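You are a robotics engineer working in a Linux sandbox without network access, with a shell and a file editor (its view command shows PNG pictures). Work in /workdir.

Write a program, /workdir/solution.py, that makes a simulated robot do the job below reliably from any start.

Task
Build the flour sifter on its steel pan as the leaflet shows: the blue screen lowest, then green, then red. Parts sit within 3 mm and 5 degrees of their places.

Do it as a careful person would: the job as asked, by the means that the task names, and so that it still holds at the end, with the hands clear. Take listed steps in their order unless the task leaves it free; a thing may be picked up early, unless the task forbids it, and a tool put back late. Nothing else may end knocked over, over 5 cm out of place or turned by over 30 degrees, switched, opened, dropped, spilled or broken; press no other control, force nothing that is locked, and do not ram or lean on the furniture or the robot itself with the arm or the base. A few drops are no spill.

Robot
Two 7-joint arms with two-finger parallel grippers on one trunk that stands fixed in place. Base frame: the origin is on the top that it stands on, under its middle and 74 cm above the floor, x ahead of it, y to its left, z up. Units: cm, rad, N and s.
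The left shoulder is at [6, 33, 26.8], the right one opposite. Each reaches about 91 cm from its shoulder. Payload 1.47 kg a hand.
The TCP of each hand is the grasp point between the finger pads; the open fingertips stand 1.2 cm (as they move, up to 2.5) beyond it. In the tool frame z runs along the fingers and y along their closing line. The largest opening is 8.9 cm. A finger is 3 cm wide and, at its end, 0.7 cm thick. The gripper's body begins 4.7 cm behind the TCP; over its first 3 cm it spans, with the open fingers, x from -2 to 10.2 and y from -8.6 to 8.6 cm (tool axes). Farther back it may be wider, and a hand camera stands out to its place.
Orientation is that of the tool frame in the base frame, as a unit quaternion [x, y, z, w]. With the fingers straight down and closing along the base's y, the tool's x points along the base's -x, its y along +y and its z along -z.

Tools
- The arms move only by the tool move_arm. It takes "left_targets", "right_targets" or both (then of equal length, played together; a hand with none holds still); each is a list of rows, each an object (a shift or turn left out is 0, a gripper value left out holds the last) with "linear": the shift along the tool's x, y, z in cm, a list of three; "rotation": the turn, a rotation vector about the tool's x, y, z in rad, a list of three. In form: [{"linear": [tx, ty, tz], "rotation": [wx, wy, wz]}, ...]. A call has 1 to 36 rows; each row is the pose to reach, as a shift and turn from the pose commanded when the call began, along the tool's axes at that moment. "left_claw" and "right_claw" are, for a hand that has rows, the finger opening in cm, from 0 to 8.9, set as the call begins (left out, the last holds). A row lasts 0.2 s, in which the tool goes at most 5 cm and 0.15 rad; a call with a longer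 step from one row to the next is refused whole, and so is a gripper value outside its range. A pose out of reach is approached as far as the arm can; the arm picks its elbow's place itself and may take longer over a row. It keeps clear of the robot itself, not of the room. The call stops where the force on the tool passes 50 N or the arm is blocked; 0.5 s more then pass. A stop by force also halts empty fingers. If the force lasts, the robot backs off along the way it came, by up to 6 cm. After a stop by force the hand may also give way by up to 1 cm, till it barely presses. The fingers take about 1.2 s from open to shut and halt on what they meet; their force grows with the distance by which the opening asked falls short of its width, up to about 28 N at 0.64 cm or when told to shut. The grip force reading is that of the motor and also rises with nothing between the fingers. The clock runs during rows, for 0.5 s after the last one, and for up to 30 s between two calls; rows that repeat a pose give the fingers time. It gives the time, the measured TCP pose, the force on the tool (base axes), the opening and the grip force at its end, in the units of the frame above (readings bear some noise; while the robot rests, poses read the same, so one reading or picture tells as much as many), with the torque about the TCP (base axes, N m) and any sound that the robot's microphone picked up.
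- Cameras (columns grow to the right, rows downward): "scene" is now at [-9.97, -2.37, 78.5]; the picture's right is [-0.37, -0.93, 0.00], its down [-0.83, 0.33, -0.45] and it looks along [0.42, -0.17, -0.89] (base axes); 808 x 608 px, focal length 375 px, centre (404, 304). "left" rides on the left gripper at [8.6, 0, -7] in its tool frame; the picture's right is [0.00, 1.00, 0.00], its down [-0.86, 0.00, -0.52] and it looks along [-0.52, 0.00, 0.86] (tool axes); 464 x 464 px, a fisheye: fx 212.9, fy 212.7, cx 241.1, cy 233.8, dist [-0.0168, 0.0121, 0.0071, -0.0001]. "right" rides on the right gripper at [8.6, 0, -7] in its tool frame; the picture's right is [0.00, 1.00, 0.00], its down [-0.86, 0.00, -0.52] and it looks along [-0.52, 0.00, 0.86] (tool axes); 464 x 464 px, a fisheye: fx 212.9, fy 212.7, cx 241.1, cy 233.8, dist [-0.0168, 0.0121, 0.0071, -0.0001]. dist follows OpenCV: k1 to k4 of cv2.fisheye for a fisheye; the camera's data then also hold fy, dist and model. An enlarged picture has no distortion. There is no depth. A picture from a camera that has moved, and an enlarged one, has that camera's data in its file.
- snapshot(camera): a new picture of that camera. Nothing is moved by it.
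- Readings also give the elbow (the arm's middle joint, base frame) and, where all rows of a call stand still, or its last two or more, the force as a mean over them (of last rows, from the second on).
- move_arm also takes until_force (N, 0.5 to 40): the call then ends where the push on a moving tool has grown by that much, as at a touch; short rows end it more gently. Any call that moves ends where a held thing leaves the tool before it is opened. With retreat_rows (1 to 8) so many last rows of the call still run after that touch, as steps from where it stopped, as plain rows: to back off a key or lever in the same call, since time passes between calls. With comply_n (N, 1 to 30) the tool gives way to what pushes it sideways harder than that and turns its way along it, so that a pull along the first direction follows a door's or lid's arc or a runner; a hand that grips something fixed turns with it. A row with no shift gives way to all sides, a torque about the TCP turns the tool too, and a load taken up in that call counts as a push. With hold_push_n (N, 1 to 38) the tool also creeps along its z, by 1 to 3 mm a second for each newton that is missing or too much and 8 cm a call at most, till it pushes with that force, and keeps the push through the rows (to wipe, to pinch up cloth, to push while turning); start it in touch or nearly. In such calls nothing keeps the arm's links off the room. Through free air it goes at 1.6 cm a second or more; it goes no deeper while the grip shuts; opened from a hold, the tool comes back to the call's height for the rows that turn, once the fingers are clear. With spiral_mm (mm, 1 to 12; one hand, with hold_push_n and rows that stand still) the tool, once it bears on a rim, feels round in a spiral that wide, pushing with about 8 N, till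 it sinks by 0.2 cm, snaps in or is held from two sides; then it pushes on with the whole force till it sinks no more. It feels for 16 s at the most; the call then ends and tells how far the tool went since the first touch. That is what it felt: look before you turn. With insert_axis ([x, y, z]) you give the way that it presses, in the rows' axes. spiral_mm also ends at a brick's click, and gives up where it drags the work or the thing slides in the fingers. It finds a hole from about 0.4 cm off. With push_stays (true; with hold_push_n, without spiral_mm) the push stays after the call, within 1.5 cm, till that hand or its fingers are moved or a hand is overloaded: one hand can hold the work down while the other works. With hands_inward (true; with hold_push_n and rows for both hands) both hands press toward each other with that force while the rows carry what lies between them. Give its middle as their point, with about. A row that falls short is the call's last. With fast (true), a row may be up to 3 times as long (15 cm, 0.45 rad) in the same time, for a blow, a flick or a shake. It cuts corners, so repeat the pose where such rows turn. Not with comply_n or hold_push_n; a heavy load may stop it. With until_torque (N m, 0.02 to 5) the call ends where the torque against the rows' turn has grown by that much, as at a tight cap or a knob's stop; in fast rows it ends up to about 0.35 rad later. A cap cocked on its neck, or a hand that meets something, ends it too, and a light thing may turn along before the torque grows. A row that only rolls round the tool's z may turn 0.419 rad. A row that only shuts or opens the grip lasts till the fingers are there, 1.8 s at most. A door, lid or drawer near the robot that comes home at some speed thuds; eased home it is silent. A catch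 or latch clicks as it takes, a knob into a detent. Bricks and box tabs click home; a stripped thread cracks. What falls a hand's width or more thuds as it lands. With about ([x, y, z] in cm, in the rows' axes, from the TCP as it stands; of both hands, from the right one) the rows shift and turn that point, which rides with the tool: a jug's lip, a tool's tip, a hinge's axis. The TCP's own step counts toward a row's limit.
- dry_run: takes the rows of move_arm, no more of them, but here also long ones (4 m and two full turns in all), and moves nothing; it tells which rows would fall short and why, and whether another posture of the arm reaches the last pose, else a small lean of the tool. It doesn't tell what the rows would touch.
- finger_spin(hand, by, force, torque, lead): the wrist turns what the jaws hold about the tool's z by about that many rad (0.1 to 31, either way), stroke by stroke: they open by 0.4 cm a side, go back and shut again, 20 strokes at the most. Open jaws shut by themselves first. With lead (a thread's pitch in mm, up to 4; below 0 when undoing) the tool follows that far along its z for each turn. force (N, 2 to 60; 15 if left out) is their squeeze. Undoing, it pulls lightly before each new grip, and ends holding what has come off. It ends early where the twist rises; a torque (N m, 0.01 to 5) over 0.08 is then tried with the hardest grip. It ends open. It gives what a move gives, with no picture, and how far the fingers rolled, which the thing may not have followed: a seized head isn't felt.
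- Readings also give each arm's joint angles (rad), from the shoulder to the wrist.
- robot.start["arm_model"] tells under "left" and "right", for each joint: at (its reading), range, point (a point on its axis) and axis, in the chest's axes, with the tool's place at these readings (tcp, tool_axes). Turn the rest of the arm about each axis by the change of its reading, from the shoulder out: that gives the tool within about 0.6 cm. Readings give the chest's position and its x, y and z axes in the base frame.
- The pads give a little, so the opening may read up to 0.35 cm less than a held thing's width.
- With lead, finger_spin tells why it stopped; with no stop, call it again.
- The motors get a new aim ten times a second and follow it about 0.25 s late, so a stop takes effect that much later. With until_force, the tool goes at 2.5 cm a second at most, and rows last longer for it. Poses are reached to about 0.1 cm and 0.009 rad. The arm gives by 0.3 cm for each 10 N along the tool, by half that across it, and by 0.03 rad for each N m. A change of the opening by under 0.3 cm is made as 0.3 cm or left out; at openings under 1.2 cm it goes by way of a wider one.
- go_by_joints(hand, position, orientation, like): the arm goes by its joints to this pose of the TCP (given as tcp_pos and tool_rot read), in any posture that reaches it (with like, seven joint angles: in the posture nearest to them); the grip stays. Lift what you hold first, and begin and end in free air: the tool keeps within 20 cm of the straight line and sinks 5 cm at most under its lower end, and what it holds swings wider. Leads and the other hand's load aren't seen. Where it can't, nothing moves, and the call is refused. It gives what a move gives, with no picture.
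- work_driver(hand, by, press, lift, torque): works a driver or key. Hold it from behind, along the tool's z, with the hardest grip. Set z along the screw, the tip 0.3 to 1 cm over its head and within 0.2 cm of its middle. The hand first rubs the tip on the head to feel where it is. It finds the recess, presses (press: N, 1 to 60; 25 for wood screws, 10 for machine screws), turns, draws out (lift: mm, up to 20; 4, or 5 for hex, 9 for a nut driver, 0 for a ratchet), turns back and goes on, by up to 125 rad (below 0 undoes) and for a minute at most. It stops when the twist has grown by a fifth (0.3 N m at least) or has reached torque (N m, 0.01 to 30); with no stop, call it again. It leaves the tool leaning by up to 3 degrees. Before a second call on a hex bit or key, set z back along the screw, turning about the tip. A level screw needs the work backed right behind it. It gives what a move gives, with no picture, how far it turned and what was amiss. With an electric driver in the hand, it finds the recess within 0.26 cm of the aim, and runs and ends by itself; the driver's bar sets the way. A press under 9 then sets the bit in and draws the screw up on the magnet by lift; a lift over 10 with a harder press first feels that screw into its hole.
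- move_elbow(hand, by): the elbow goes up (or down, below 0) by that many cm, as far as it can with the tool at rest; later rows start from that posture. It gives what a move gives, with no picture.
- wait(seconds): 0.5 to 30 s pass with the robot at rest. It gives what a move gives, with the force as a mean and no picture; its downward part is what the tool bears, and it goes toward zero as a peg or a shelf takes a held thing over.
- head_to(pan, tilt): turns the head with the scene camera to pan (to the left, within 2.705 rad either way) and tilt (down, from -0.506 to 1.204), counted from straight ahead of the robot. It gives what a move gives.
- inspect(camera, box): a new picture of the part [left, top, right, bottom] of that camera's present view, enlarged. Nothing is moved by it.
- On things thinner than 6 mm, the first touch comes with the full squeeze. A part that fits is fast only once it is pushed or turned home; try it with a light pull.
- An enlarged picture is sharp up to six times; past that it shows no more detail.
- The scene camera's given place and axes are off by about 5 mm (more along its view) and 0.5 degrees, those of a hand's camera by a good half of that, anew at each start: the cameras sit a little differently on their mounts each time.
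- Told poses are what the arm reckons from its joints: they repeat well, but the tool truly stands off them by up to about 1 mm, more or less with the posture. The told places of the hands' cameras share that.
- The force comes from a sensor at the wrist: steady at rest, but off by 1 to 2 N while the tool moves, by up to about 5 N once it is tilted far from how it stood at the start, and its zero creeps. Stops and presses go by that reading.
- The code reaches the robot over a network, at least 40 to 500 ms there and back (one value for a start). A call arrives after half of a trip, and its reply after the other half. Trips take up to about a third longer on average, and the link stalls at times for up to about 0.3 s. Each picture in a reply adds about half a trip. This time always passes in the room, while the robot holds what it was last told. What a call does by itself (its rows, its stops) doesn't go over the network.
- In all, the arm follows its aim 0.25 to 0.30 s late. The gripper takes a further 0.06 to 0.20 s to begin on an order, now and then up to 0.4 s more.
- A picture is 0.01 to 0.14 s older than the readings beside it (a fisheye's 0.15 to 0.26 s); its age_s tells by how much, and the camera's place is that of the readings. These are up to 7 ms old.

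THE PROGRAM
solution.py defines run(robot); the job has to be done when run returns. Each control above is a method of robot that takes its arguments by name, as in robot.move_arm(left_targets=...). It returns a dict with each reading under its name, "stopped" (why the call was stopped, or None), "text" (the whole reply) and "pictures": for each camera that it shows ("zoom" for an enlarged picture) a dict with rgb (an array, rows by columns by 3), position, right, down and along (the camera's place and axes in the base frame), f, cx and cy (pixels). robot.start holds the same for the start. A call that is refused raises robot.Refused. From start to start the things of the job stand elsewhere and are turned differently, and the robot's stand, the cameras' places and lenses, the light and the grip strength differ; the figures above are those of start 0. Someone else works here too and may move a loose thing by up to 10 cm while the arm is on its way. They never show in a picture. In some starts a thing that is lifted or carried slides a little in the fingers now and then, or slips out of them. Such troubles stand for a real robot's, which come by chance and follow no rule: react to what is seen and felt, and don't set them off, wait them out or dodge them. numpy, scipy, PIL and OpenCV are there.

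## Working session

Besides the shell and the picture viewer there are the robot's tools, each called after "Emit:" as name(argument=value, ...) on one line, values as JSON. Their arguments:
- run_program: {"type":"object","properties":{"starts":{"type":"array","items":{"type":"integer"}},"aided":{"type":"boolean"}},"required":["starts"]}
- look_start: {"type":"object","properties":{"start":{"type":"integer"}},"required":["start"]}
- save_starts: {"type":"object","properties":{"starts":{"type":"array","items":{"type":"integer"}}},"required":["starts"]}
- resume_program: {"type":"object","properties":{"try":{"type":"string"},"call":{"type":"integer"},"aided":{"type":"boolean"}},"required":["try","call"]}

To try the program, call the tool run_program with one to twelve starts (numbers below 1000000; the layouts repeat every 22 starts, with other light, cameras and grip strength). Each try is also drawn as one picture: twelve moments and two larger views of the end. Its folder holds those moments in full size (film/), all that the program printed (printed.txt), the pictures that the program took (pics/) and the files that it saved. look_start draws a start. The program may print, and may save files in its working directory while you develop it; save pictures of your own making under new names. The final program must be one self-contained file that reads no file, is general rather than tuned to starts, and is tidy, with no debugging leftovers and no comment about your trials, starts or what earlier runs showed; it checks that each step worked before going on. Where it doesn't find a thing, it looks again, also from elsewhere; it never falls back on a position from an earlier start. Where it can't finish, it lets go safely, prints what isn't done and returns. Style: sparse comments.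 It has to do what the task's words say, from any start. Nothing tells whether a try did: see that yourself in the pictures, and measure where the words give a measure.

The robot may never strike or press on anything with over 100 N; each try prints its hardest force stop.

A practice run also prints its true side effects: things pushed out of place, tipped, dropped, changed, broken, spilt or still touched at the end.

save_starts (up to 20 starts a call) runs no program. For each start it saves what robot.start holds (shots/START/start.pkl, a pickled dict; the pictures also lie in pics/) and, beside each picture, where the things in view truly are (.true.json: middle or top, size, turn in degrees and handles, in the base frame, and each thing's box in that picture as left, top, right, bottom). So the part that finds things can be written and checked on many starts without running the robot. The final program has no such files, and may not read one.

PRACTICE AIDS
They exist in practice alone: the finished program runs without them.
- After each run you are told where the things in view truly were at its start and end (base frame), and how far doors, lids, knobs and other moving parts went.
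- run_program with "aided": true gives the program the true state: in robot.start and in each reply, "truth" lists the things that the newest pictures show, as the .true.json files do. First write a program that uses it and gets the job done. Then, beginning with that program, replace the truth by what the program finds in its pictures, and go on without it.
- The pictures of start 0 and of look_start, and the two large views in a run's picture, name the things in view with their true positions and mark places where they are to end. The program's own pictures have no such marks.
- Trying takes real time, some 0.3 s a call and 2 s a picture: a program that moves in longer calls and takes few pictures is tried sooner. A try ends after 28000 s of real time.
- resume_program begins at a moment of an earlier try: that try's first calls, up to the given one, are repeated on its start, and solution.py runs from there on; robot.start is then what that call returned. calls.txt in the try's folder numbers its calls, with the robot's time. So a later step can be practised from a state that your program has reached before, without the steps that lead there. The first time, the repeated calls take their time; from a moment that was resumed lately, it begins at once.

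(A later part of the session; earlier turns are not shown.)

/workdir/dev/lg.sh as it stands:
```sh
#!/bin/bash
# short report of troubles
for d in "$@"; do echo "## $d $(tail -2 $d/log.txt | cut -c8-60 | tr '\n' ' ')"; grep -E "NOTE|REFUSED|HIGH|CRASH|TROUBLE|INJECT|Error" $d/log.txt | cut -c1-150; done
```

Emit:
run_program(starts=[132,133,134,135,136,137,138,139,140,141,142])

```text
start 132: the program ran to its end; ended at 313 s after 209 calls; force stops 0; side effects: none; picture: runs/019_start132/film.png
truly, at the start (base frame, cm): sifter pan middle [36.4, -22.3, 1.8], turned -92.0 degrees; sieve frame middle [11.9, -6.0, 2.0], turned -95.0 degrees; fine screen middle [34.2, -33.4, 1.1], turned -4.0 degrees; sweeper middle [43.8, 2.6, 0.8], turned 51.0 degrees; sieve frame middle [19.4, -48.2, 2.0], turned 2.0 degrees; medium screen middle [46.1, -11.7, 1.1], turned -91.0 degrees; sweeper middle [38.8, -55.5, 0.8], turned 158.0 degrees; sieve frame middle [24.8, 1.8, 2.0], turned 161.0 degrees; coarse screen middle [31.4, -45.6, 1.1], turned -91.0 degrees; sweeper middle [22.2, -23.4, 0.8], turned 32.0 degrees; sifter lid middle [46.0, -34.3, 1.5], turned -66.0 degrees; spindle middle [41.5, 17.8, 8.1], turned -90.0 degrees; flour sifter leaflet middle [63.4, -23.0, 13.3], turned -90.0 degrees; spindle holder middle [41.5, 17.8, 1.5], turned -90.0 degrees; ring burr middle [31.8, 24.0, 1.2], turned -90.0 degrees; setting ring middle [39.5, 26.5, 0.5], turned -90.0 degrees
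truly, at the end (base frame, cm): sifter pan middle [36.4, -22.3, 1.8], turned -92.0 degrees; sieve frame middle [36.4, -22.3, 8.2], turned -140.0 degrees; fine screen middle [36.3, -22.3, 5.0], turned -33.0 degrees; sweeper middle [37.0, -21.9, 8.4], turned 35.0 degrees; sieve frame middle [36.5, -22.3, 11.5], turned 32.0 degrees; medium screen middle [36.4, -22.3, 8.3], turned -91.0 degrees; sweeper middle [35.7, -22.7, 5.1], turned -157.0 degrees; sieve frame middle [36.4, -22.3, 4.9], turned 125.0 degrees; coarse screen middle [36.5, -22.3, 11.6], turned -61.0 degrees; sweeper middle [37.0, -21.7, 11.7], turned 48.0 degrees; sifter lid middle [36.4, -22.3, 14.3], turned -50.0 degrees

start 133: the program ran to its end; ended at 350 s after 212 calls; force stops 0; side effects: none; picture: runs/019_start133/film.png
truly, at the start (base frame, cm): sifter pan middle [41.8, 5.8, 1.8], turned -1.0 degrees; sieve frame middle [24.6, 12.0, 2.0], turned 87.0 degrees; fine screen middle [29.6, -8.1, 1.1], turned 80.0 degrees; sweeper middle [44.7, 16.9, 0.8], turned 58.0 degrees; sieve frame middle [13.5, -13.4, 2.0], turned 167.0 degrees; medium screen middle [23.1, 26.8, 1.1], turned 49.0 degrees; sweeper middle [47.4, -19.4, 0.8], turned 119.0 degrees; sieve frame middle [42.0, 30.9, 2.0], turned -154.0 degrees; coarse screen middle [31.5, -27.7, 1.1], turned -99.0 degrees; sweeper middle [28.8, 2.4, 0.8], turned 172.0 degrees; sifter lid middle [46.6, -6.7, 1.5], turned -84.0 degrees; flour sifter leaflet middle [63.4, 2.0, 13.3], turned -90.0 degrees
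truly, at the end (base frame, cm): sifter pan middle [41.8, 5.8, 1.8], turned -1.0 degrees; sieve frame middle [41.9, 5.8, 8.2], turned 90.0 degrees; fine screen middle [41.8, 5.8, 5.0], turned 98.0 degrees; sweeper middle [42.1, 6.5, 11.7], turned 72.0 degrees; sieve frame middle [41.9, 5.8, 11.5], turned 165.0 degrees; medium screen middle [41.8, 5.8, 8.3], turned 19.0 degrees; sweeper middle [41.1, 5.7, 8.4], turned -167.0 degrees; sieve frame middle [41.9, 5.8, 4.9], turned 175.0 degrees; coarse screen middle [41.9, 5.8, 11.6], turned -69.0 degrees; sweeper middle [41.1, 5.9, 5.1], turned 173.0 degrees; sifter lid middle [41.8, 5.8, 14.3], turned -84.0 degrees

start 134: the program ran to its end; ended at 328 s after 216 calls; force stops 0; side effects: none; picture: runs/019_start134/film.png
truly, at the start (base frame, cm): sifter pan middle [26.6, -2.1, 1.8], turned 50.0 degrees; sieve frame middle [15.4, 19.2, 2.0], turned -176.0 degrees; fine screen middle [37.2, -36.9, 1.1], turned 127.0 degrees; sweeper middle [12.7, 6.6, 0.8], turned -179.0 degrees; sieve frame middle [10.9, -8.8, 2.0], turned -5.0 degrees; medium screen middle [40.4, 2.1, 1.1], turned -137.0 degrees; sweeper middle [6.0, -20.7, 0.8], turned -167.0 degrees; sieve frame middle [34.1, 16.5, 2.0], turned -124.0 degrees; coarse screen middle [23.5, -35.5, 1.1], turned -49.0 degrees; sweeper middle [21.8, -20.8, 0.8], turned -15.0 degrees; sifter lid middle [35.7, -16.6, 1.5], turned -78.0 degrees; flour sifter leaflet middle [58.4, -8.0, 13.3], turned -90.0 degrees; spindle middle [36.5, 32.8, 8.1], turned -90.0 degrees
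truly, at the end (base frame, cm): sifter pan middle [26.6, -2.1, 1.8], turned 50.0 degrees; sieve frame middle [26.6, -2.2, 8.2], turned 173.0 degrees; fine screen middle [26.5, -2.1, 5.0], turned 173.0 degrees; sieve frame middle [26.6, -2.1, 4.9], turned 11.0 degrees; medium screen middle [26.6, -2.2, 8.3], turned -137.0 degrees; sieve frame middle [26.6, -2.1, 11.5], turned -140.0 degrees; coarse screen middle [26.6, -2.1, 11.6], turned -5.0 degrees; sweeper middle [27.4, -2.1, 8.4], turned 4.0 degrees; sifter lid middle [26.5, -2.1, 14.3], turned -63.0 degrees

start 135: the program ran to its end; ended at 369 s after 231 calls; force stops 0; side effects: none; picture: runs/019_start135/film.png
truly, at the start (base frame, cm): sifter pan middle [45.2, -18.5, 1.8], turned 12.0 degrees; sieve frame middle [25.8, 14.3, 2.0], turned 84.0 degrees; fine screen middle [19.2, 2.5, 1.1], turned 116.0 degrees; sweeper middle [36.3, 23.3, 0.8], turned 60.0 degrees; sieve frame middle [32.7, 2.5, 2.0], turned 161.0 degrees; medium screen middle [59.1, 27.9, 1.1], turned 100.0 degrees; sweeper middle [33.3, -11.2, 0.8], turned -7.0 degrees; sieve frame middle [24.8, 32.0, 2.0], turned -63.0 degrees; coarse screen middle [21.2, -16.5, 1.1], turned 61.0 degrees; sweeper middle [42.4, 14.1, 0.8], turned -105.0 degrees; sifter lid middle [46.9, 2.0, 1.5], turned 163.0 degrees; flour sifter leaflet middle [63.7, 0.3, 13.3], turned -90.0 degrees; spindle middle [41.5, 42.8, 8.1], turned -90.0 degrees; spindle holder middle [41.5, 42.8, 1.5], turned -90.0 degrees
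truly, at the end (base frame, cm): sifter pan middle [45.2, -18.5, 1.8], turned 12.0 degrees; sieve frame middle [45.2, -18.4, 8.2], turned 40.0 degrees; fine screen middle [45.2, -18.4, 5.0], turned 86.0 degrees; sweeper middle [45.9, -18.0, 11.7], turned 30.0 degrees; sieve frame middle [45.1, -18.5, 4.9], turned 131.0 degrees; medium screen middle [45.2, -18.4, 8.3], turned 100.0 degrees; sweeper middle [45.9, -18.5, 5.1], turned -7.0 degrees; sieve frame middle [45.2, -18.4, 11.5], turned -46.0 degrees; coarse screen middle [45.2, -18.3, 11.6], turned 46.0 degrees; sweeper middle [44.9, -19.0, 8.4], turned -117.0 degrees; sifter lid middle [45.1, -18.4, 14.3], turned 149.0 degrees
truly, parts that move: light switch rocker turns from -7 (shut) to 7 (open) degrees: 7 at the start, 7 to 7 on the way, 7 at the end

start 136: the program ran to its end; ended at 333 s after 220 calls; force stops 0; side effects: none; picture: runs/019_start136/film.png
truly, at the start (base frame, cm): sifter pan middle [14.2, 5.9, 1.8], turned -72.0 degrees; sieve frame middle [15.4, 21.5, 2.0], turned 49.0 degrees; fine screen middle [29.0, -6.1, 1.1], turned -105.0 degrees; sweeper middle [42.4, 19.2, 0.8], turned 164.0 degrees; sieve frame middle [11.8, -10.7, 2.0], turned -165.0 degrees; medium screen middle [30.9, 18.7, 1.1], turned 57.0 degrees; sweeper middle [41.3, -15.5, 0.8], turned -169.0 degrees; sieve frame middle [29.7, 33.1, 2.0], turned -102.0 degrees; coarse screen middle [26.7, -17.7, 1.1], turned -82.0 degrees; sweeper middle [35.2, 4.8, 0.8], turned 135.0 degrees; sifter lid middle [43.5, -5.0, 1.5], turned -90.0 degrees; flour sifter leaflet middle [58.4, 2.0, 13.3], turned -90.0 degrees; spindle middle [36.5, 42.8, 8.1], turned -90.0 degrees; spindle holder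 middle [36.5, 42.8, 1.5], turned -90.0 degrees
truly, at the end (base frame, cm): sifter pan middle [14.2, 5.9, 1.8], turned -72.0 degrees; sieve frame middle [14.3, 5.8, 8.2], turned 50.0 degrees; fine screen middle [14.3, 5.9, 5.0], turned -60.0 degrees; sweeper middle [13.7, 6.3, 11.7], turned 138.0 degrees; sieve frame middle [14.2, 5.9, 4.9], turned -164.0 degrees; medium screen middle [14.3, 5.8, 8.3], turned 72.0 degrees; sweeper middle [13.9, 5.2, 8.4], turned -124.0 degrees; sieve frame middle [14.2, 5.8, 11.5], turned -55.0 degrees; coarse screen middle [14.3, 5.8, 11.6], turned -82.0 degrees; sweeper middle [13.5, 5.9, 5.1], turned 179.0 degrees; sifter lid middle [14.2, 5.8, 14.3], turned -120.0 degrees

start 137: the program ran to its end; ended at 393 s after 228 calls; force stops 0; side effects: none; picture: runs/019_start137/film.png
truly, at the start (base frame, cm): sifter pan middle [36.5, -4.9, 1.8], turned -94.0 degrees; sieve frame middle [21.3, 3.1, 2.0], turned 151.0 degrees; fine screen middle [28.9, -19.3, 1.1], turned -74.0 degrees; sweeper middle [33.6, 5.6, 0.8], turned 148.0 degrees; sieve frame middle [15.4, -11.9, 2.0], turned -57.0 degrees; medium screen middle [52.4, 28.9, 1.1], turned 120.0 degrees; sweeper middle [49.5, -30.4, 0.8], turned -156.0 degrees; sieve frame middle [31.3, 17.5, 2.0], turned 105.0 degrees; coarse screen middle [34.0, -32.1, 1.1], turned -64.0 degrees; sweeper middle [42.2, 9.5, 0.8], turned 90.0 degrees; sifter lid middle [48.5, -10.0, 1.5], turned -90.0 degrees; flour sifter leaflet middle [64.0, -1.8, 13.3], turned -89.0 degrees; spindle middle [41.5, 37.8, 8.1], turned -90.0 degrees
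truly, at the end (base frame, cm): sifter pan middle [36.5, -4.9, 1.8], turned -94.0 degrees; sieve frame middle [36.5, -4.9, 4.9], turned 143.0 degrees; fine screen middle [36.5, -4.8, 5.0], turned -59.0 degrees; sweeper middle [36.0, -4.4, 11.7], turned 131.0 degrees; sieve frame middle [36.5, -4.9, 8.2], turned -73.0 degrees; medium screen middle [36.5, -4.9, 8.3], turned 120.0 degrees; sweeper middle [36.0, -5.4, 5.1], turned -127.0 degrees; sieve frame middle [36.5, -4.9, 11.5], turned 90.0 degrees; coarse screen middle [36.6, -4.9, 11.6], turned -33.0 degrees; sweeper middle [37.1, -4.4, 8.4], turned 39.0 degrees; sifter lid middle [36.5, -4.9, 14.3], turned 0.0 degrees

start 138: the program ran to its end; ended at 411 s after 261 calls; force stops 0; side effects: none; picture: runs/019_start138/film.png
truly, at the start (base frame, cm): sifter pan middle [27.6, 3.0, 1.8], turned 89.0 degrees; sieve frame middle [10.0, 10.3, 2.0], turned -101.0 degrees; fine screen middle [28.7, -8.1, 1.1], turned -99.0 degrees; sweeper middle [48.2, 32.3, 0.8], turned -166.0 degrees; sieve frame middle [13.7, -4.8, 2.0], turned -149.0 degrees; medium screen middle [32.5, 16.2, 1.1], turned -114.0 degrees; sweeper middle [36.5, -26.6, 0.8], turned 169.0 degrees; sieve frame middle [21.6, 35.4, 2.0], turned 78.0 degrees; coarse screen middle [12.4, -20.6, 1.1], turned -41.0 degrees; sweeper middle [22.3, 20.2, 0.8], turned -11.0 degrees; sifter lid middle [42.9, 0.1, 1.5], turned -98.0 degrees; flour sifter leaflet middle [58.5, 1.8, 13.3], turned -90.0 degrees; light switch rocker middle [68.4, -50.0, 45.3], turned to 7.0 degrees (shut -7.0, open 7.0)
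truly, at the end (base frame, cm): sifter pan middle [27.6, 3.0, 1.8], turned 89.0 degrees; sieve frame middle [27.6, 3.0, 8.2], turned -117.0 degrees; fine screen middle [27.6, 3.1, 5.0], turned -99.0 degrees; sweeper middle [26.8, 2.8, 11.7], turned -168.0 degrees; sieve frame middle [27.6, 3.1, 4.9], turned -137.0 degrees; medium screen middle [27.6, 3.0, 8.3], turned -115.0 degrees; sweeper middle [27.0, 2.7, 5.1], turned -147.0 degrees; sieve frame middle [27.6, 2.9, 11.5], turned 101.0 degrees; coarse screen middle [27.6, 3.0, 11.6], turned -41.0 degrees; sweeper middle [28.3, 2.8, 8.4], turned -21.0 degrees; sifter lid middle [27.5, 3.0, 14.3], turned -99.0 degrees
truly, parts that move: light switch rocker turns from -7 (shut) to 7 (open) degrees: 7 at the start, 7 to 7 on the way, 7 at the end

start 139: the program ran to its end; ended at 335 s after 216 calls; force stops 0; side effects: none; picture: runs/019_start139/film.png
truly, at the start (base frame, cm): sifter pan middle [35.1, 2.3, 1.8], turned -83.0 degrees; sieve frame middle [21.3, 12.5, 2.0], turned -64.0 degrees; fine screen middle [35.5, -9.9, 1.1], turned -94.0 degrees; sweeper middle [11.4, 15.3, 0.8], turned -179.0 degrees; sieve frame middle [13.8, -3.8, 2.0], turned 171.0 degrees; medium screen middle [35.7, 15.7, 1.1], turned -62.0 degrees; sweeper middle [41.0, -20.0, 0.8], turned 139.0 degrees; sieve frame middle [49.6, 32.4, 2.0], turned -175.0 degrees; coarse screen middle [29.1, -27.5, 1.1], turned -14.0 degrees; sweeper middle [46.0, 18.6, 0.8], turned -87.0 degrees; sifter lid middle [48.5, -5.0, 1.5], turned -90.0 degrees; flour sifter leaflet middle [64.2, 1.1, 13.3], turned -90.0 degrees
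truly, at the end (base frame, cm): sifter pan middle [35.1, 2.3, 1.8], turned -83.0 degrees; sieve frame middle [35.0, 2.2, 8.2], turned -64.0 degrees; fine screen middle [35.1, 2.3, 5.0], turned -78.0 degrees; sweeper middle [34.4, 2.5, 11.7], turned 166.0 degrees; sieve frame middle [35.0, 2.3, 4.9], turned -162.0 degrees; medium screen middle [35.0, 2.3, 8.3], turned -62.0 degrees; sweeper middle [34.4, 2.6, 8.4], turned 153.0 degrees; sieve frame middle [35.1, 2.3, 11.5], turned -176.0 degrees; coarse screen middle [35.1, 2.3, 11.6], turned 16.0 degrees; sweeper middle [35.1, 1.6, 5.1], turned -86.0 degrees; sifter lid middle [35.0, 2.2, 14.3], turned -90.0 degrees

start 140: the program ran to its end; ended at 327 s after 224 calls; force stops 0; side effects: none; picture: runs/019_start140/film.png
truly, at the start (base frame, cm): sifter pan middle [31.1, 1.7, 1.8], turned -178.0 degrees; sieve frame middle [12.2, 10.2, 2.0], turned -108.0 degrees; fine screen middle [32.0, -10.4, 1.1], turned -99.0 degrees; sweeper middle [49.5, 31.3, 0.8], turned 11.0 degrees; sieve frame middle [13.5, -4.0, 2.0], turned -118.0 degrees; medium screen middle [27.7, 15.5, 1.1], turned -82.0 degrees; sweeper middle [32.4, -24.9, 0.8], turned 172.0 degrees; sieve frame middle [19.9, 27.8, 2.0], turned -177.0 degrees; coarse screen middle [10.8, -17.9, 1.1], turned -94.0 degrees; sweeper middle [39.9, 14.2, 0.8], turned 166.0 degrees; sifter lid middle [43.5, -5.0, 1.5], turned -90.0 degrees; flour sifter leaflet middle [58.4, 2.0, 13.3], turned -90.0 degrees; light switch rocker middle [68.4, -50.0, 45.3], turned to 7.0 degrees (shut -7.0, open 7.0); spindle middle [36.5, 42.8, 8.1], turned -90.0 degrees; spindle holder middle [36.5, 42.8, 1.5], turned -90.0 degrees
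truly, at the end (base frame, cm): sifter pan middle [31.1, 1.7, 1.8], turned -178.0 degrees; sieve frame middle [31.1, 1.7, 8.2], turned -93.0 degrees; fine screen middle [31.1, 1.8, 5.0], turned -95.0 degrees; sweeper middle [31.0, 1.0, 11.7], turned -93.0 degrees; sieve frame middle [31.0, 1.7, 4.9], turned -86.0 degrees; medium screen middle [31.1, 1.7, 8.3], turned -97.0 degrees; sweeper middle [30.3, 1.5, 8.4], turned -171.0 degrees; sieve frame middle [31.1, 1.7, 11.5], turned -178.0 degrees; coarse screen middle [31.1, 1.7, 11.6], turned -109.0 degrees; sweeper middle [30.5, 2.1, 5.1], turned 151.0 degrees; sifter lid middle [31.1, 1.7, 14.3], turned -93.0 degrees
truly, parts that move: light switch rocker turns from -7 (shut) to 7 (open) degrees: 7 at the start, 7 to 7 on the way, 7 at the end

start 141: the program ran to its end; ended at 334 s after 211 calls; force stops 0; side effects: none; picture: runs/019_start141/film.png
truly, at the start (base frame, cm): sifter pan middle [35.2, -4.0, 1.8], turned -88.0 degrees; sieve frame middle [21.3, 0.8, 2.0], turned -154.0 degrees; fine screen middle [47.4, -26.3, 1.1], turned -180.0 degrees; sweeper middle [46.0, 26.1, 0.8], turned -96.0 degrees; sieve frame middle [20.7, -11.5, 2.0], turned 85.0 degrees; medium screen middle [35.1, 13.9, 1.1], turned -98.0 degrees; sweeper middle [32.5, -14.5, 0.8], turned -58.0 degrees; sieve frame middle [23.2, 26.5, 2.0], turned 97.0 degrees; coarse screen middle [27.7, -35.8, 1.1], turned -70.0 degrees; sweeper middle [47.2, 11.0, 0.8], turned -140.0 degrees; sifter lid middle [46.6, -5.9, 1.5], turned 177.0 degrees; flour sifter leaflet middle [63.4, -3.0, 13.3], turned -90.0 degrees
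truly, at the end (base frame, cm): sifter pan middle [35.2, -4.0, 1.8], turned -88.0 degrees; sieve frame middle [35.2, -4.0, 4.9], turned -169.0 degrees; fine screen middle [35.2, -4.0, 5.0], turned 180.0 degrees; sweeper middle [35.0, -4.6, 8.4], turned -111.0 degrees; sieve frame middle [35.2, -4.0, 8.2], turned 98.0 degrees; medium screen middle [35.2, -4.0, 8.3], turned -98.0 degrees; sweeper middle [35.8, -4.5, 11.7], turned -43.0 degrees; sieve frame middle [35.2, -3.9, 11.5], turned 127.0 degrees; coarse screen middle [35.3, -3.9, 11.6], turned -25.0 degrees; sweeper middle [34.7, -4.5, 5.1], turned -140.0 degrees; sifter lid middle [35.2, -4.0, 14.3], turned -168.0 degrees

start 142: the program ran to its end; ended at 298 s after 208 calls; force stops 0; side effects: none; picture: runs/019_start142/film.png
truly, at the start (base frame, cm): sifter pan middle [26.6, 6.0, 1.8], turned -48.0 degrees; sieve frame middle [5.8, 16.5, 2.0], turned -24.0 degrees; fine screen middle [27.5, -13.4, 1.1], turned -63.0 degrees; sweeper middle [18.9, 18.5, 0.8], turned 26.0 degrees; sieve frame middle [12.8, -11.7, 2.0], turned -2.0 degrees; medium screen middle [40.8, 13.6, 1.1], turned -147.0 degrees; sweeper middle [37.9, -19.6, 0.8], turned -179.0 degrees; sieve frame middle [39.4, 29.9, 2.0], turned 94.0 degrees; coarse screen middle [29.1, -27.2, 1.1], turned 174.0 degrees; sweeper middle [13.6, -1.7, 0.8], turned -167.0 degrees; sifter lid middle [43.5, -5.0, 1.5], turned -90.0 degrees; flour sifter leaflet middle [58.4, 2.0, 13.3], turned -90.0 degrees; spindle middle [36.5, 42.8, 8.1], turned -90.0 degrees
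truly, at the end (base frame, cm): sifter pan middle [26.6, 6.0, 1.8], turned -48.0 degrees; sieve frame middle [26.6, 6.0, 11.5], turned -24.0 degrees; fine screen middle [26.6, 6.0, 5.0], turned -63.0 degrees; sweeper middle [27.3, 6.1, 11.7], turned 11.0 degrees; sieve frame middle [26.6, 6.0, 4.9], turned 32.0 degrees; medium screen middle [26.6, 6.0, 8.3], turned -163.0 degrees; sweeper middle [25.9, 5.6, 8.4], turned -151.0 degrees; sieve frame middle [26.6, 6.1, 8.2], turned 49.0 degrees; coarse screen middle [26.6, 6.0, 11.6], turned -141.0 degrees; sweeper middle [25.9, 5.8, 5.1], turned -168.0 degrees; sifter lid middle [26.6, 5.9, 14.3], turned -75.0 degrees
```

```bash
cd /workdir && dev/lg.sh runs/019*; cat runs/019*/log.txt | grep " fit " | sed 's/.* fit [0-9]* \([a-z]*\) .* f \([0-9]*\) score \(.*\)/\1 \2 \3/' | awk '{if($2<250||$3<0.5)print}' | head -30
```

```text
## runs/019_start132 The sifter is built. cpu 6.9 
## runs/019_start133 The sifter is built. cpu 6.2 
## runs/019_start134 The sifter is built. cpu 6.3 
## runs/019_start135 The sifter is built. cpu 7.0 
 200.4 TROUBLE the sweeper is not between the fingers
## runs/019_start136 The sifter is built. cpu 6.8 
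 284.9 TROUBLE the lid is not where it was
## runs/019_start137 The sifter is built. cpu 7.0 
 170.8 TROUBLE the green screen is not between the fingers
## runs/019_start138 The sifter is built. cpu 8.1 
  85.4 TROUBLE the sweeper is not between the fingers
 239.7 TROUBLE the frame is not seen upright in the fingers
## runs/019_start139 The sifter is built. cpu 6.0 
## runs/019_start140 The sifter is built. cpu 6.9 
 162.5 TROUBLE the sweeper is not between the fingers
## runs/019_start141 The sifter is built. cpu 6.2 
## runs/019_start142 The sifter is built. cpu 6.1 
green 540 0.49
frame 326 0.49
green 529 0.43
lid 509 0.07
pan 324 0.41
frame 359 0.42
frame 359 0.27
```

Emit:
run_program(starts=[143,144,145,146,147,148,149,150,151,152,153])

```text
start 143: the program ran to its end; ended at 387 s after 217 calls; force stops 0; side effects: none; picture: runs/020_start143/film.png
truly, at the start (base frame, cm): sifter pan middle [27.7, 5.4, 1.8], turned 86.0 degrees; sieve frame middle [16.4, 6.5, 2.0], turned 85.0 degrees; fine screen middle [41.7, -7.5, 1.1], turned -65.0 degrees; sweeper middle [20.2, 16.6, 0.8], turned -74.0 degrees; sieve frame middle [15.9, -7.1, 2.0], turned -108.0 degrees; medium screen middle [35.5, 22.1, 1.1], turned -176.0 degrees; sweeper middle [38.9, -29.4, 0.8], turned -96.0 degrees; sieve frame middle [22.5, 33.7, 2.0], turned 15.0 degrees; coarse screen middle [28.2, -32.2, 1.1], turned 15.0 degrees; sweeper middle [19.8, -21.4, 0.8], turned 136.0 degrees; sifter lid middle [40.7, 6.0, 1.5], turned -34.0 degrees; flour sifter leaflet middle [58.5, 5.2, 13.3], turned -90.0 degrees; spindle middle [36.5, 42.8, 8.1], turned -90.0 degrees; spindle holder middle [36.5, 42.8, 1.5], turned -90.0 degrees
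truly, at the end (base frame, cm): sifter pan middle [27.7, 5.4, 1.8], turned 86.0 degrees; sieve frame middle [27.6, 5.5, 8.2], turned 101.0 degrees; fine screen middle [27.6, 5.5, 5.0], turned -65.0 degrees; sweeper middle [27.7, 4.7, 11.7], turned -88.0 degrees; sieve frame middle [27.6, 5.5, 4.9], turned -92.0 degrees; medium screen middle [27.7, 5.5, 8.3], turned 169.0 degrees; sweeper middle [28.2, 4.9, 8.4], turned -48.0 degrees; sieve frame middle [27.7, 5.5, 11.5], turned 58.0 degrees; coarse screen middle [27.7, 5.5, 11.6], turned 60.0 degrees; sweeper middle [26.9, 5.6, 5.1], turned 167.0 degrees; sifter lid middle [27.6, 5.5, 14.3], turned -36.0 degrees

start 144: the program ran to its end; ended at 382 s after 229 calls; force stops 0; side effects: none; picture: runs/020_start144/film.png
truly, at the start (base frame, cm): sifter pan middle [32.4, 0.1, 1.8], turned 3.0 degrees; sieve frame middle [17.5, 12.2, 2.0], turned 135.0 degrees; fine screen middle [31.5, -18.0, 1.1], turned -77.0 degrees; sweeper middle [47.8, 12.0, 0.8], turned -110.0 degrees; sieve frame middle [10.5, -16.6, 2.0], turned 79.0 degrees; medium screen middle [37.2, 18.9, 1.1], turned 161.0 degrees; sweeper middle [46.3, -21.1, 0.8], turned 131.0 degrees; sieve frame middle [24.1, 29.5, 2.0], turned 141.0 degrees; coarse screen middle [32.8, -37.9, 1.1], turned 91.0 degrees; sweeper middle [16.3, -2.1, 0.8], turned 35.0 degrees; sifter lid middle [46.7, -4.0, 1.5], turned -98.0 degrees; flour sifter leaflet middle [63.4, -3.0, 13.3], turned -90.0 degrees; light switch rocker middle [73.4, -55.0, 45.3], turned to 7.0 degrees (shut -7.0, open 7.0); spindle middle [41.5, 37.8, 8.1], turned -90.0 degrees
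truly, at the end (base frame, cm): sifter pan middle [32.4, 0.2, 1.8], turned 3.0 degrees; sieve frame middle [32.4, 0.1, 4.9], turned 133.0 degrees; fine screen middle [32.4, 0.2, 5.0], turned -76.0 degrees; sweeper middle [32.2, -0.5, 11.7], turned -110.0 degrees; sieve frame middle [32.4, 0.1, 8.2], turned 108.0 degrees; medium screen middle [32.5, 0.1, 8.3], turned 146.0 degrees; sweeper middle [31.9, 0.6, 8.4], turned 131.0 degrees; sieve frame middle [32.4, 0.1, 11.5], turned 142.0 degrees; coarse screen middle [32.4, 0.1, 11.6], turned 151.0 degrees; sifter lid middle [32.4, 0.1, 14.3], turned -98.0 degrees
truly, parts that move: light switch rocker turns from -7 (shut) to 7 (open) degrees: 7 at the start, 7 to 7 on the way, 7 at the end

start 145: the program ran to its end; ended at 394 s after 217 calls; force stops 0; side effects: none; picture: runs/020_start145/film.png
truly, at the start (base frame, cm): sifter pan middle [26.7, -1.6, 1.8], turned 94.0 degrees; sieve frame middle [25.9, 10.9, 2.0], turned 52.0 degrees; fine screen middle [54.8, -34.1, 1.1], turned 62.0 degrees; sweeper middle [43.4, 29.1, 0.8], turned 36.0 degrees; sieve frame middle [12.0, -5.5, 2.0], turned -108.0 degrees; medium screen middle [40.0, 9.2, 1.1], turned -58.0 degrees; sweeper middle [20.2, -26.9, 0.8], turned 47.0 degrees; sieve frame middle [11.3, 10.9, 2.0], turned -87.0 degrees; coarse screen middle [41.9, -33.7, 1.1], turned -14.0 degrees; sweeper middle [30.0, 25.5, 0.8], turned 143.0 degrees; sifter lid middle [39.2, -19.8, 1.5], turned -100.0 degrees; flour sifter leaflet middle [63.4, -3.0, 13.3], turned -90.0 degrees; spindle middle [41.5, 37.8, 8.1], turned -90.0 degrees
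truly, at the end (base frame, cm): sifter pan middle [26.7, -1.6, 1.8], turned 94.0 degrees; sieve frame middle [26.8, -1.7, 8.2], turned 53.0 degrees; fine screen middle [26.8, -1.7, 5.0], turned 121.0 degrees; sweeper middle [27.4, -1.3, 8.4], turned 36.0 degrees; sieve frame middle [26.8, -1.6, 4.9], turned -90.0 degrees; medium screen middle [26.8, -1.7, 8.3], turned -73.0 degrees; sweeper middle [26.9, -0.9, 11.7], turned 78.0 degrees; sieve frame middle [26.8, -1.6, 11.5], turned -88.0 degrees; coarse screen middle [26.8, -1.6, 11.6], turned 46.0 degrees; sweeper middle [26.7, -0.9, 5.1], turned 98.0 degrees; sifter lid middle [26.8, -1.6, 14.3], turned -70.0 degrees

start 146: the program ran to its end; ended at 360 s after 226 calls; force stops 0; side effects: none; picture: runs/020_start146/film.png
truly, at the start (base frame, cm): sifter pan middle [29.4, 2.4, 1.8], turned 178.0 degrees; sieve frame middle [15.3, 13.1, 2.0], turned -152.0 degrees; fine screen middle [30.1, -12.9, 1.1], turned -106.0 degrees; sweeper middle [42.4, 20.6, 0.8], turned 34.0 degrees; sieve frame middle [15.5, -3.5, 2.0], turned -172.0 degrees; medium screen middle [27.9, 14.7, 1.1], turned -96.0 degrees; sweeper middle [45.6, -27.8, 0.8], turned 67.0 degrees; sieve frame middle [21.1, 30.2, 2.0], turned -152.0 degrees; coarse screen middle [12.9, -16.5, 1.1], turned -61.0 degrees; sweeper middle [39.8, 11.1, 0.8], turned -62.0 degrees; sifter lid middle [43.5, -5.0, 1.5], turned -90.0 degrees; flour sifter leaflet middle [58.4, 2.0, 13.3], turned -90.0 degrees; spindle middle [36.5, 42.8, 8.1], turned -90.0 degrees
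truly, at the end (base frame, cm): sifter pan middle [29.4, 2.4, 1.8], turned 179.0 degrees; sieve frame middle [29.4, 2.3, 8.2], turned -156.0 degrees; fine screen middle [29.4, 2.4, 5.0], turned -107.0 degrees; sweeper middle [30.0, 2.8, 8.4], turned 34.0 degrees; sieve frame middle [29.4, 2.4, 4.9], turned -152.0 degrees; medium screen middle [29.4, 2.4, 8.3], turned -111.0 degrees; sweeper middle [29.1, 3.0, 11.7], turned 114.0 degrees; sieve frame middle [29.4, 2.4, 11.5], turned -158.0 degrees; coarse screen middle [29.4, 2.4, 11.6], turned -45.0 degrees; sweeper middle [29.9, 2.0, 5.1], turned -32.0 degrees; sifter lid middle [29.3, 2.3, 14.3], turned -90.0 degrees

start 147: the program ran to its end; ended at 339 s after 216 calls; force stops 0; side effects: none; picture: runs/020_start147/film.png
truly, at the start (base frame, cm): sifter pan middle [34.1, -3.1, 1.8], turned -92.0 degrees; sieve frame middle [21.0, 10.0, 2.0], turned 113.0 degrees; fine screen middle [33.9, -19.8, 1.1], turned -31.0 degrees; sweeper middle [19.6, 25.7, 0.8], turned 166.0 degrees; sieve frame middle [17.8, -12.0, 2.0], turned 69.0 degrees; medium screen middle [37.6, 10.6, 1.1], turned -79.0 degrees; sweeper middle [15.2, -25.1, 0.8], turned -163.0 degrees; sieve frame middle [38.9, 25.4, 2.0], turned -169.0 degrees; coarse screen middle [36.2, -34.6, 1.1], turned -99.0 degrees; sweeper middle [47.3, 3.3, 0.8], turned -93.0 degrees; sifter lid middle [47.5, -8.4, 1.5], turned -86.0 degrees; flour sifter leaflet middle [63.9, -3.0, 13.3], turned -89.0 degrees; light switch rocker middle [73.4, -55.0, 45.3], turned to 7.0 degrees (shut -7.0, open 7.0)
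truly, at the end (base frame, cm): sifter pan middle [34.1, -3.2, 1.8], turned -92.0 degrees; sieve frame middle [34.1, -3.2, 4.9], turned 95.0 degrees; fine screen middle [34.2, -3.1, 5.0], turned -16.0 degrees; sweeper middle [33.5, -2.9, 11.7], turned 157.0 degrees; sieve frame middle [34.1, -3.1, 8.2], turned 69.0 degrees; medium screen middle [34.1, -3.1, 8.3], turned -79.0 degrees; sieve frame middle [34.1, -3.2, 11.5], turned 154.0 degrees; coarse screen middle [34.1, -3.2, 11.6], turned -54.0 degrees; sweeper middle [34.2, -3.9, 5.1], turned -93.0 degrees; sifter lid middle [34.1, -3.1, 14.3], turned -85.0 degrees
truly, parts that move: light switch rocker turns from -7 (shut) to 7 (open) degrees: 7 at the start, 7 to 7 on the way, 7 at the end

start 148: the program ran to its end; ended at 302 s after 212 calls; force stops 0; side effects: none; picture: runs/020_start148/film.png
truly, at the start (base frame, cm): sifter pan middle [35.0, -13.0, 1.8], turned -90.0 degrees; sieve frame middle [19.3, -0.7, 2.0], turned -81.0 degrees; fine screen middle [22.6, -16.1, 1.1], turned 19.0 degrees; sweeper middle [53.6, 14.6, 0.8], turned 80.0 degrees; sieve frame middle [40.3, -43.8, 2.0], turned -136.0 degrees; medium screen middle [45.5, -9.4, 1.1], turned -10.0 degrees; sweeper middle [37.0, -24.4, 0.8], turned 160.0 degrees; sieve frame middle [24.0, 14.4, 2.0], turned 81.0 degrees; coarse screen middle [24.0, -33.9, 1.1], turned 15.0 degrees; sweeper middle [47.6, 2.1, 0.8], turned -72.0 degrees; sifter lid middle [48.2, -20.6, 1.5], turned -91.0 degrees; flour sifter leaflet middle [63.4, -13.0, 13.3], turned -90.0 degrees; spindle middle [41.5, 27.8, 8.1], turned -90.0 degrees; spindle holder middle [41.5, 27.8, 1.5], turned -90.0 degrees
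truly, at the end (base frame, cm): sifter pan middle [35.0, -13.0, 1.8], turned -90.0 degrees; sieve frame middle [35.0, -13.0, 4.9], turned -104.0 degrees; fine screen middle [35.1, -13.0, 5.0], turned 19.0 degrees; sweeper middle [34.7, -12.2, 8.4], turned 109.0 degrees; sieve frame middle [34.9, -13.0, 8.2], turned -89.0 degrees; medium screen middle [35.0, -12.9, 8.3], turned -26.0 degrees; sweeper middle [34.3, -12.6, 11.7], turned 145.0 degrees; sieve frame middle [35.0, -13.0, 11.5], turned 80.0 degrees; coarse screen middle [35.0, -13.0, 11.6], turned 44.0 degrees; sweeper middle [35.2, -13.6, 5.1], turned -71.0 degrees; sifter lid middle [34.9, -13.1, 14.3], turned -91.0 degrees

start 149: the program ran to its end; ended at 393 s after 231 calls; force stops 0; side effects: none; picture: runs/020_start149/film.png
truly, at the start (base frame, cm): sifter pan middle [29.6, 1.9, 1.8], turned -82.0 degrees; sieve frame middle [11.2, 11.3, 2.0], turned 164.0 degrees; fine screen middle [45.1, -26.1, 1.1], turned 16.0 degrees; sweeper middle [36.8, 26.3, 0.8], turned 119.0 degrees; sieve frame middle [19.4, -11.8, 2.0], turned -134.0 degrees; medium screen middle [28.2, 15.6, 1.1], turned -120.0 degrees; sweeper middle [19.3, -0.2, 0.8], turned 127.0 degrees; sieve frame middle [25.4, 29.0, 2.0], turned -85.0 degrees; coarse screen middle [40.5, -13.4, 1.1], turned -158.0 degrees; sweeper middle [48.7, 33.3, 0.8], turned 127.0 degrees; sifter lid middle [41.8, 2.3, 1.5], turned -21.0 degrees; flour sifter leaflet middle [59.1, 1.9, 13.3], turned -89.0 degrees; spindle middle [36.5, 42.8, 8.1], turned -90.0 degrees
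truly, at the end (base frame, cm): sifter pan middle [29.6, 1.9, 1.8], turned -82.0 degrees; sieve frame middle [29.6, 1.9, 8.2], turned 150.0 degrees; fine screen middle [29.6, 2.0, 5.0], turned 61.0 degrees; sweeper middle [29.6, 2.6, 8.4], turned 90.0 degrees; sieve frame middle [29.6, 2.0, 4.9], turned -115.0 degrees; medium screen middle [29.6, 1.9, 8.3], turned -120.0 degrees; sweeper middle [28.9, 2.3, 5.1], turned 157.0 degrees; sieve frame middle [29.6, 1.9, 11.5], turned -87.0 degrees; coarse screen middle [29.6, 1.9, 11.6], turned -143.0 degrees; sweeper middle [29.5, 2.7, 11.7], turned 98.0 degrees; sifter lid middle [29.5, 1.9, 14.3], turned -21.0 degrees

start 150: the program ran to its end; ended at 321 s after 229 calls; force stops 0; side effects: none; picture: runs/020_start150/film.png
truly, at the start (base frame, cm): sifter pan middle [35.2, -17.6, 1.8], turned -63.0 degrees; sieve frame middle [23.0, 1.9, 2.0], turned -121.0 degrees; fine screen middle [42.7, -31.5, 1.1], turned -83.0 degrees; sweeper middle [34.5, 6.1, 0.8], turned -131.0 degrees; sieve frame middle [11.3, -15.0, 2.0], turned -72.0 degrees; medium screen middle [23.2, -13.1, 1.1], turned 7.0 degrees; sweeper middle [42.7, -44.4, 0.8], turned -129.0 degrees; sieve frame middle [46.9, 17.2, 2.0], turned 87.0 degrees; coarse screen middle [26.7, -33.5, 1.1], turned 6.0 degrees; sweeper middle [40.0, -5.1, 0.8], turned 170.0 degrees; sifter lid middle [48.2, -19.4, 1.5], turned -92.0 degrees; flour sifter leaflet middle [64.3, -10.2, 13.3], turned -89.0 degrees; spindle middle [41.5, 27.8, 8.1], turned -90.0 degrees; spindle holder middle [41.5, 27.8, 1.5], turned -90.0 degrees
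truly, at the end (base frame, cm): sifter pan middle [35.2, -17.6, 1.8], turned -63.0 degrees; sieve frame middle [35.2, -17.6, 4.9], turned -135.0 degrees; fine screen middle [35.2, -17.6, 5.0], turned -54.0 degrees; sweeper middle [34.6, -18.0, 11.7], turned -146.0 degrees; sieve frame middle [35.2, -17.6, 8.2], turned -71.0 degrees; medium screen middle [35.2, -17.6, 8.3], turned 7.0 degrees; sweeper middle [35.3, -18.4, 8.4], turned -82.0 degrees; sieve frame middle [35.3, -17.6, 11.5], turned 22.0 degrees; coarse screen middle [35.2, -17.5, 11.6], turned 36.0 degrees; sweeper middle [34.4, -17.5, 5.1], turned 170.0 degrees; sifter lid middle [35.2, -17.6, 14.3], turned -107.0 degrees

start 151: the program ran to its end; ended at 332 s after 227 calls; force stops 0; side effects: none; picture: runs/020_start151/film.png
truly, at the start (base frame, cm): sifter pan middle [28.7, -0.2, 1.8], turned -93.0 degrees; sieve frame middle [19.2, 18.5, 2.0], turned -3.0 degrees; fine screen middle [28.0, -12.2, 1.1], turned -77.0 degrees; sweeper middle [46.2, 32.2, 0.8], turned -102.0 degrees; sieve frame middle [12.3, 0.0, 2.0], turned -169.0 degrees; medium screen middle [30.5, 11.8, 1.1], turned 179.0 degrees; sweeper middle [15.9, -20.8, 0.8], turned 82.0 degrees; sieve frame middle [25.3, 29.8, 2.0], turned 179.0 degrees; coarse screen middle [35.4, -25.1, 1.1], turned 33.0 degrees; sweeper middle [43.0, 10.7, 0.8], turned -38.0 degrees; sifter lid middle [43.5, -5.0, 1.5], turned -90.0 degrees; flour sifter leaflet middle [58.4, 2.0, 13.3], turned -90.0 degrees; light switch rocker middle [68.4, -50.0, 45.3], turned to 7.0 degrees (shut -7.0, open 7.0); spindle middle [36.5, 42.8, 8.1], turned -90.0 degrees; spindle holder middle [36.5, 42.8, 1.5], turned -90.0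 degrees
truly, at the end (base frame, cm): sifter pan middle [28.7, -0.2, 1.8], turned -93.0 degrees; sieve frame middle [28.7, -0.2, 8.2], turned -36.0 degrees; fine screen middle [28.8, -0.2, 5.0], turned -77.0 degrees; sweeper middle [28.2, -0.6, 5.1], turned -149.0 degrees; sieve frame middle [28.7, -0.2, 4.9], turned 179.0 degrees; medium screen middle [28.8, -0.3, 8.3], turned 104.0 degrees; sweeper middle [28.8, 0.5, 11.7], turned 81.0 degrees; sieve frame middle [28.7, -0.2, 11.5], turned -167.0 degrees; coarse screen middle [28.7, -0.3, 11.6], turned 62.0 degrees; sweeper middle [29.4, -0.7, 8.4], turned -38.0 degrees; sifter lid middle [28.6, -0.2, 14.3], turned -90.0 degrees
truly, parts that move: light switch rocker turns from -7 (shut) to 7 (open) degrees: 7 at the start, 7 to 7 on the way, 7 at the end

start 152: the program ran to its end; ended at 399 s after 257 calls; force stops 0; side effects: none; picture: runs/020_start152/film.png
truly, at the start (base frame, cm): sifter pan middle [31.3, 0.6, 1.8], turned 2.0 degrees; sieve frame middle [13.8, 9.7, 2.0], turned 166.0 degrees; fine screen middle [38.5, -10.5, 1.1], turned -90.0 degrees; sweeper middle [55.8, 31.5, 0.8], turned -16.0 degrees; sieve frame middle [27.2, -13.4, 2.0], turned -167.0 degrees; medium screen middle [34.1, 15.2, 1.1], turned -87.0 degrees; sweeper middle [53.1, -30.7, 0.8], turned -151.0 degrees; sieve frame middle [33.1, 27.3, 2.0], turned -165.0 degrees; coarse screen middle [32.1, -28.9, 1.1], turned -102.0 degrees; sweeper middle [41.2, 5.2, 0.8], turned 165.0 degrees; sifter lid middle [48.5, -5.0, 1.5], turned -90.0 degrees; light switch rocker middle [73.4, -50.0, 45.3], turned to 7.0 degrees (shut -7.0, open 7.0); flour sifter leaflet middle [63.4, 2.0, 13.3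], turned -90.0 degrees; spindle middle [41.5, 42.8, 8.1], turned -90.0 degrees
truly, at the end (base frame, cm): sifter pan middle [31.3, 0.6, 1.8], turned 2.0 degrees; sieve frame middle [31.3, 0.6, 8.2], turned 138.0 degrees; fine screen middle [31.2, 0.6, 5.0], turned -108.0 degrees; sweeper middle [30.7, 0.4, 11.7], turned -160.0 degrees; sieve frame middle [31.2, 0.6, 4.9], turned -165.0 degrees; medium screen middle [31.3, 0.7, 8.3], turned -87.0 degrees; sweeper middle [30.9, 0.0, 8.4], turned -121.0 degrees; sieve frame middle [31.4, 0.6, 11.5], turned 146.0 degrees; coarse screen middle [31.4, 0.6, 11.6], turned -57.0 degrees; sweeper middle [30.5, 0.8, 5.1], turned 165.0 degrees; sifter lid middle [31.4, 0.6, 14.3], turned -90.0 degrees
truly, parts that move: light switch rocker turns from -7 (shut) to 7 (open) degrees: 7 at the start, 7 to 7 on the way, 7 at the end

start 153: the program ran to its end; ended at 339 s after 220 calls; force stops 0; side effects: none; picture: runs/020_start153/film.png
truly, at the start (base frame, cm): sifter pan middle [34.6, -1.4, 1.8], turned -93.0 degrees; sieve frame middle [19.7, 8.5, 2.0], turned -16.0 degrees; fine screen middle [45.7, -15.3, 1.1], turned -73.0 degrees; sweeper middle [46.7, 12.0, 0.8], turned -62.0 degrees; sieve frame middle [20.7, -5.3, 2.0], turned 164.0 degrees; medium screen middle [33.6, 10.1, 1.1], turned -75.0 degrees; sweeper middle [34.7, -13.2, 0.8], turned 2.0 degrees; sieve frame middle [30.9, 24.1, 2.0], turned 144.0 degrees; coarse screen middle [29.4, -24.5, 1.1], turned -103.0 degrees; sweeper middle [42.2, 25.1, 0.8], turned 88.0 degrees; sifter lid middle [47.9, 1.2, 1.5], turned 94.0 degrees; spindle middle [41.5, 37.8, 8.1], turned -90.0 degrees; flour sifter leaflet middle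 [64.2, -4.8, 13.3], turned -89.0 degrees; light switch rocker middle [73.4, -55.0, 45.3], turned to 7.0 degrees (shut -7.0, open 7.0); spindle holder middle [41.5, 37.8, 1.5], turned -90.0 degrees
truly, at the end (base frame, cm): sifter pan middle [34.6, -1.5, 1.8], turned -93.0 degrees; sieve frame middle [34.6, -1.4, 8.2], turned -31.0 degrees; fine screen middle [34.7, -1.4, 5.0], turned -57.0 degrees; sweeper middle [34.8, -2.1, 11.7], turned -77.0 degrees; sieve frame middle [34.7, -1.5, 4.9], turned 159.0 degrees; medium screen middle [34.6, -1.4, 8.3], turned -76.0 degrees; sweeper middle [35.5, -1.6, 5.1], turned -13.0 degrees; sieve frame middle [34.7, -1.4, 11.5], turned 110.0 degrees; coarse screen middle [34.6, -1.4, 11.6], turned -88.0 degrees; sweeper middle [34.8, -0.6, 8.4], turned 72.0 degrees; sifter lid middle [34.6, -1.4, 14.3], turned 94.0 degrees
truly, parts that move: light switch rocker turns from -7 (shut) to 7 (open) degrees: 7 at the start, 7 to 7 on the way, 7 at the end
```

```bash
cd /workdir && dev/lg.sh runs/020*; for r in runs/019_start13[5678] runs/019_start140; do echo "# $r"; grep -B3 -A1 TROUBLE $r/log.txt | cut -c1-260; done
```

```text
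## runs/020_start143 The sifter is built. cpu 6.5 
## runs/020_start144 The sifter is built. cpu 7.7 
  40.5 TROUBLE the frame is not between the fingers
## runs/020_start145 The sifter is built. cpu 6.6 
## runs/020_start146 The sifter is built. cpu 7.2 
 284.1 TROUBLE the sweeper is not where it was
## runs/020_start147 The sifter is built. cpu 6.6 
## runs/020_start148 The sifter is built. cpu 6.6 
## runs/020_start149 The sifter is built. cpu 7.3 
 241.0 TROUBLE the frame is not between the fingers
## runs/020_start150 The sifter is built. cpu 7.5 
 190.2 TROUBLE the frame is not between the fingers
## runs/020_start151 The sifter is built. cpu 7.6 
  34.1 TROUBLE the fingers met something on the way down to the frame
## runs/020_start152 The sifter is built. cpu 8.1 
 238.5 TROUBLE the fingers met something on the way down to the red screen
 304.7    NOTE move_arm stopped in row 4 (left hand): the held thing left the tool; the commanded pose is now the measured one []
 304.7 TROUBLE left arm: stopped in row 4 (left hand): the held thing left the tool; the commanded pose is now the measured one
## runs/020_start153 The sifter is built. cpu 6.6 
# runs/019_start135
 171.2    drift [-0.05  0.01] true 
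 188.5 == 6 sweeper right grasp [43.6  15.8   3.22  0.79  0.  ] put [ 45.07 -18.4   10.82   0.52   0.  ] clear 3.0
 194.8    fit 28 sweeper [42.45 14.88 -0.23] d [-1.07 -0.92  0.02] tilt [ 0. -0.] f 1048 score 0.84
 200.4 TROUBLE the sweeper is not between the fingers
 212.9   view 29 stack [ 45.07 -18.4 ] red screen[ 22. -16.] lid[48.  3.] frame[26. 33.] sweeper[41. 21.] sweeper[37. 24.] missing []
# runs/019_start136
 274.1    drift [ 0.01 -0.04] true 
 278.6 == 10 lid left grasp [42.8  -4.4   3.85 -0.79  0.  ] put [14.23  5.75 16.65 -1.31  0.  ] clear 2.5
 284.9    fit 50 lid [44.84 -3.    0.11] d [1.97 1.23 0.33] tilt [-0.  0.] f 509 score 0.07
 284.9 TROUBLE the lid is not where it was
 295.1   view 51 stack [14.23  5.75] lid[42.  2.] missing []
# runs/019_start137
 142.3    drift [-0.    0.01] true 
 157.7 == 5 green screen left grasp [52.   29.6   3.2  -0.26  0.  ] put [36.55 -4.8  10.4  -0.79  0.  ] clear 4.0
 164.1    fit 23 green [52.38 28.79 -0.29] d [ 0.38 -0.81 -0.29] tilt [-0.1  0.2] f 529 score 0.70
 170.8 TROUBLE the green screen is not between the fingers
 182.7   view 24 stack [36.55 -4.8 ] green screen[46. 30.] red screen[ 34. -31.] sweeper[34.  6.] sweeper[42. 10.] frame[32. 18.] lid[49. -9.] missing []
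# runs/019_start138
  71.6    drift [-0.01  0.  ] true 
  75.5 == 3 sweeper left grasp [48.6  32.2   3.22 -0.26  0.  ] put [27.52  2.96  7.52 -0.79  0.  ] clear 3.4
  80.0    fit 12 sweeper [48.94 32.52 -0.08] d [0.38 0.22 0.1 ] tilt [-0.  -0.2] f 1035 score 0.84
  85.4 TROUBLE the sweeper is not between the fingers
  96.3   view 13 stack [27.52  2.96] green screen[32. 16.] red screen[ 12. -21.] lid[42. -0.] sweeper[ 37. -27.] sweeper[21. 20.] frame[10. 10.] frame[21. 35.] sweeper[48. 40.] missing []
--
 235.8    fit 38 frame [26.09  5.4  15.75] d [ 0.16 -0.54  0.25] tilt [ 0.3 -0.2] f 359 score 0.42
 235.8    held [ 0.43  0.13 -0.42] o 0.68
 239.7    fit 39 frame [27.58  3.33  9.9 ] d [ 0.17 -0.28  0.17] tilt [-0.1 -0.8] f 359 score 0.27
 239.7 TROUBLE the frame is not seen upright in the fingers
 257.5   view 40 stack [27.62  3.  ] red screen[ 12. -21.] lid[42.  0.] sweeper[48. 40.] frame[22. 35.] missing []
# runs/019_start140
 148.1    drift [-0.04  0.07] true 
 152.3 == 6 sweeper left grasp [47.4  31.    3.22 -0.26  0.  ] put [31.    1.81 10.82 -0.79  0.  ] clear 3.2
 157.4    fit 28 sweeper [48.93 30.96  0.21] d [1.42 0.14 0.09] tilt [-0.1 -0.1] f 1011 score 0.81
 162.5 TROUBLE the sweeper is not between the fingers
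 173.2   view 29 stack [31.    1.81] lid[42. -5.] red screen[ 10. -18.] sweeper[ 32. -25.] sweeper[53. 30.] frame[19. 28.] missing []
```

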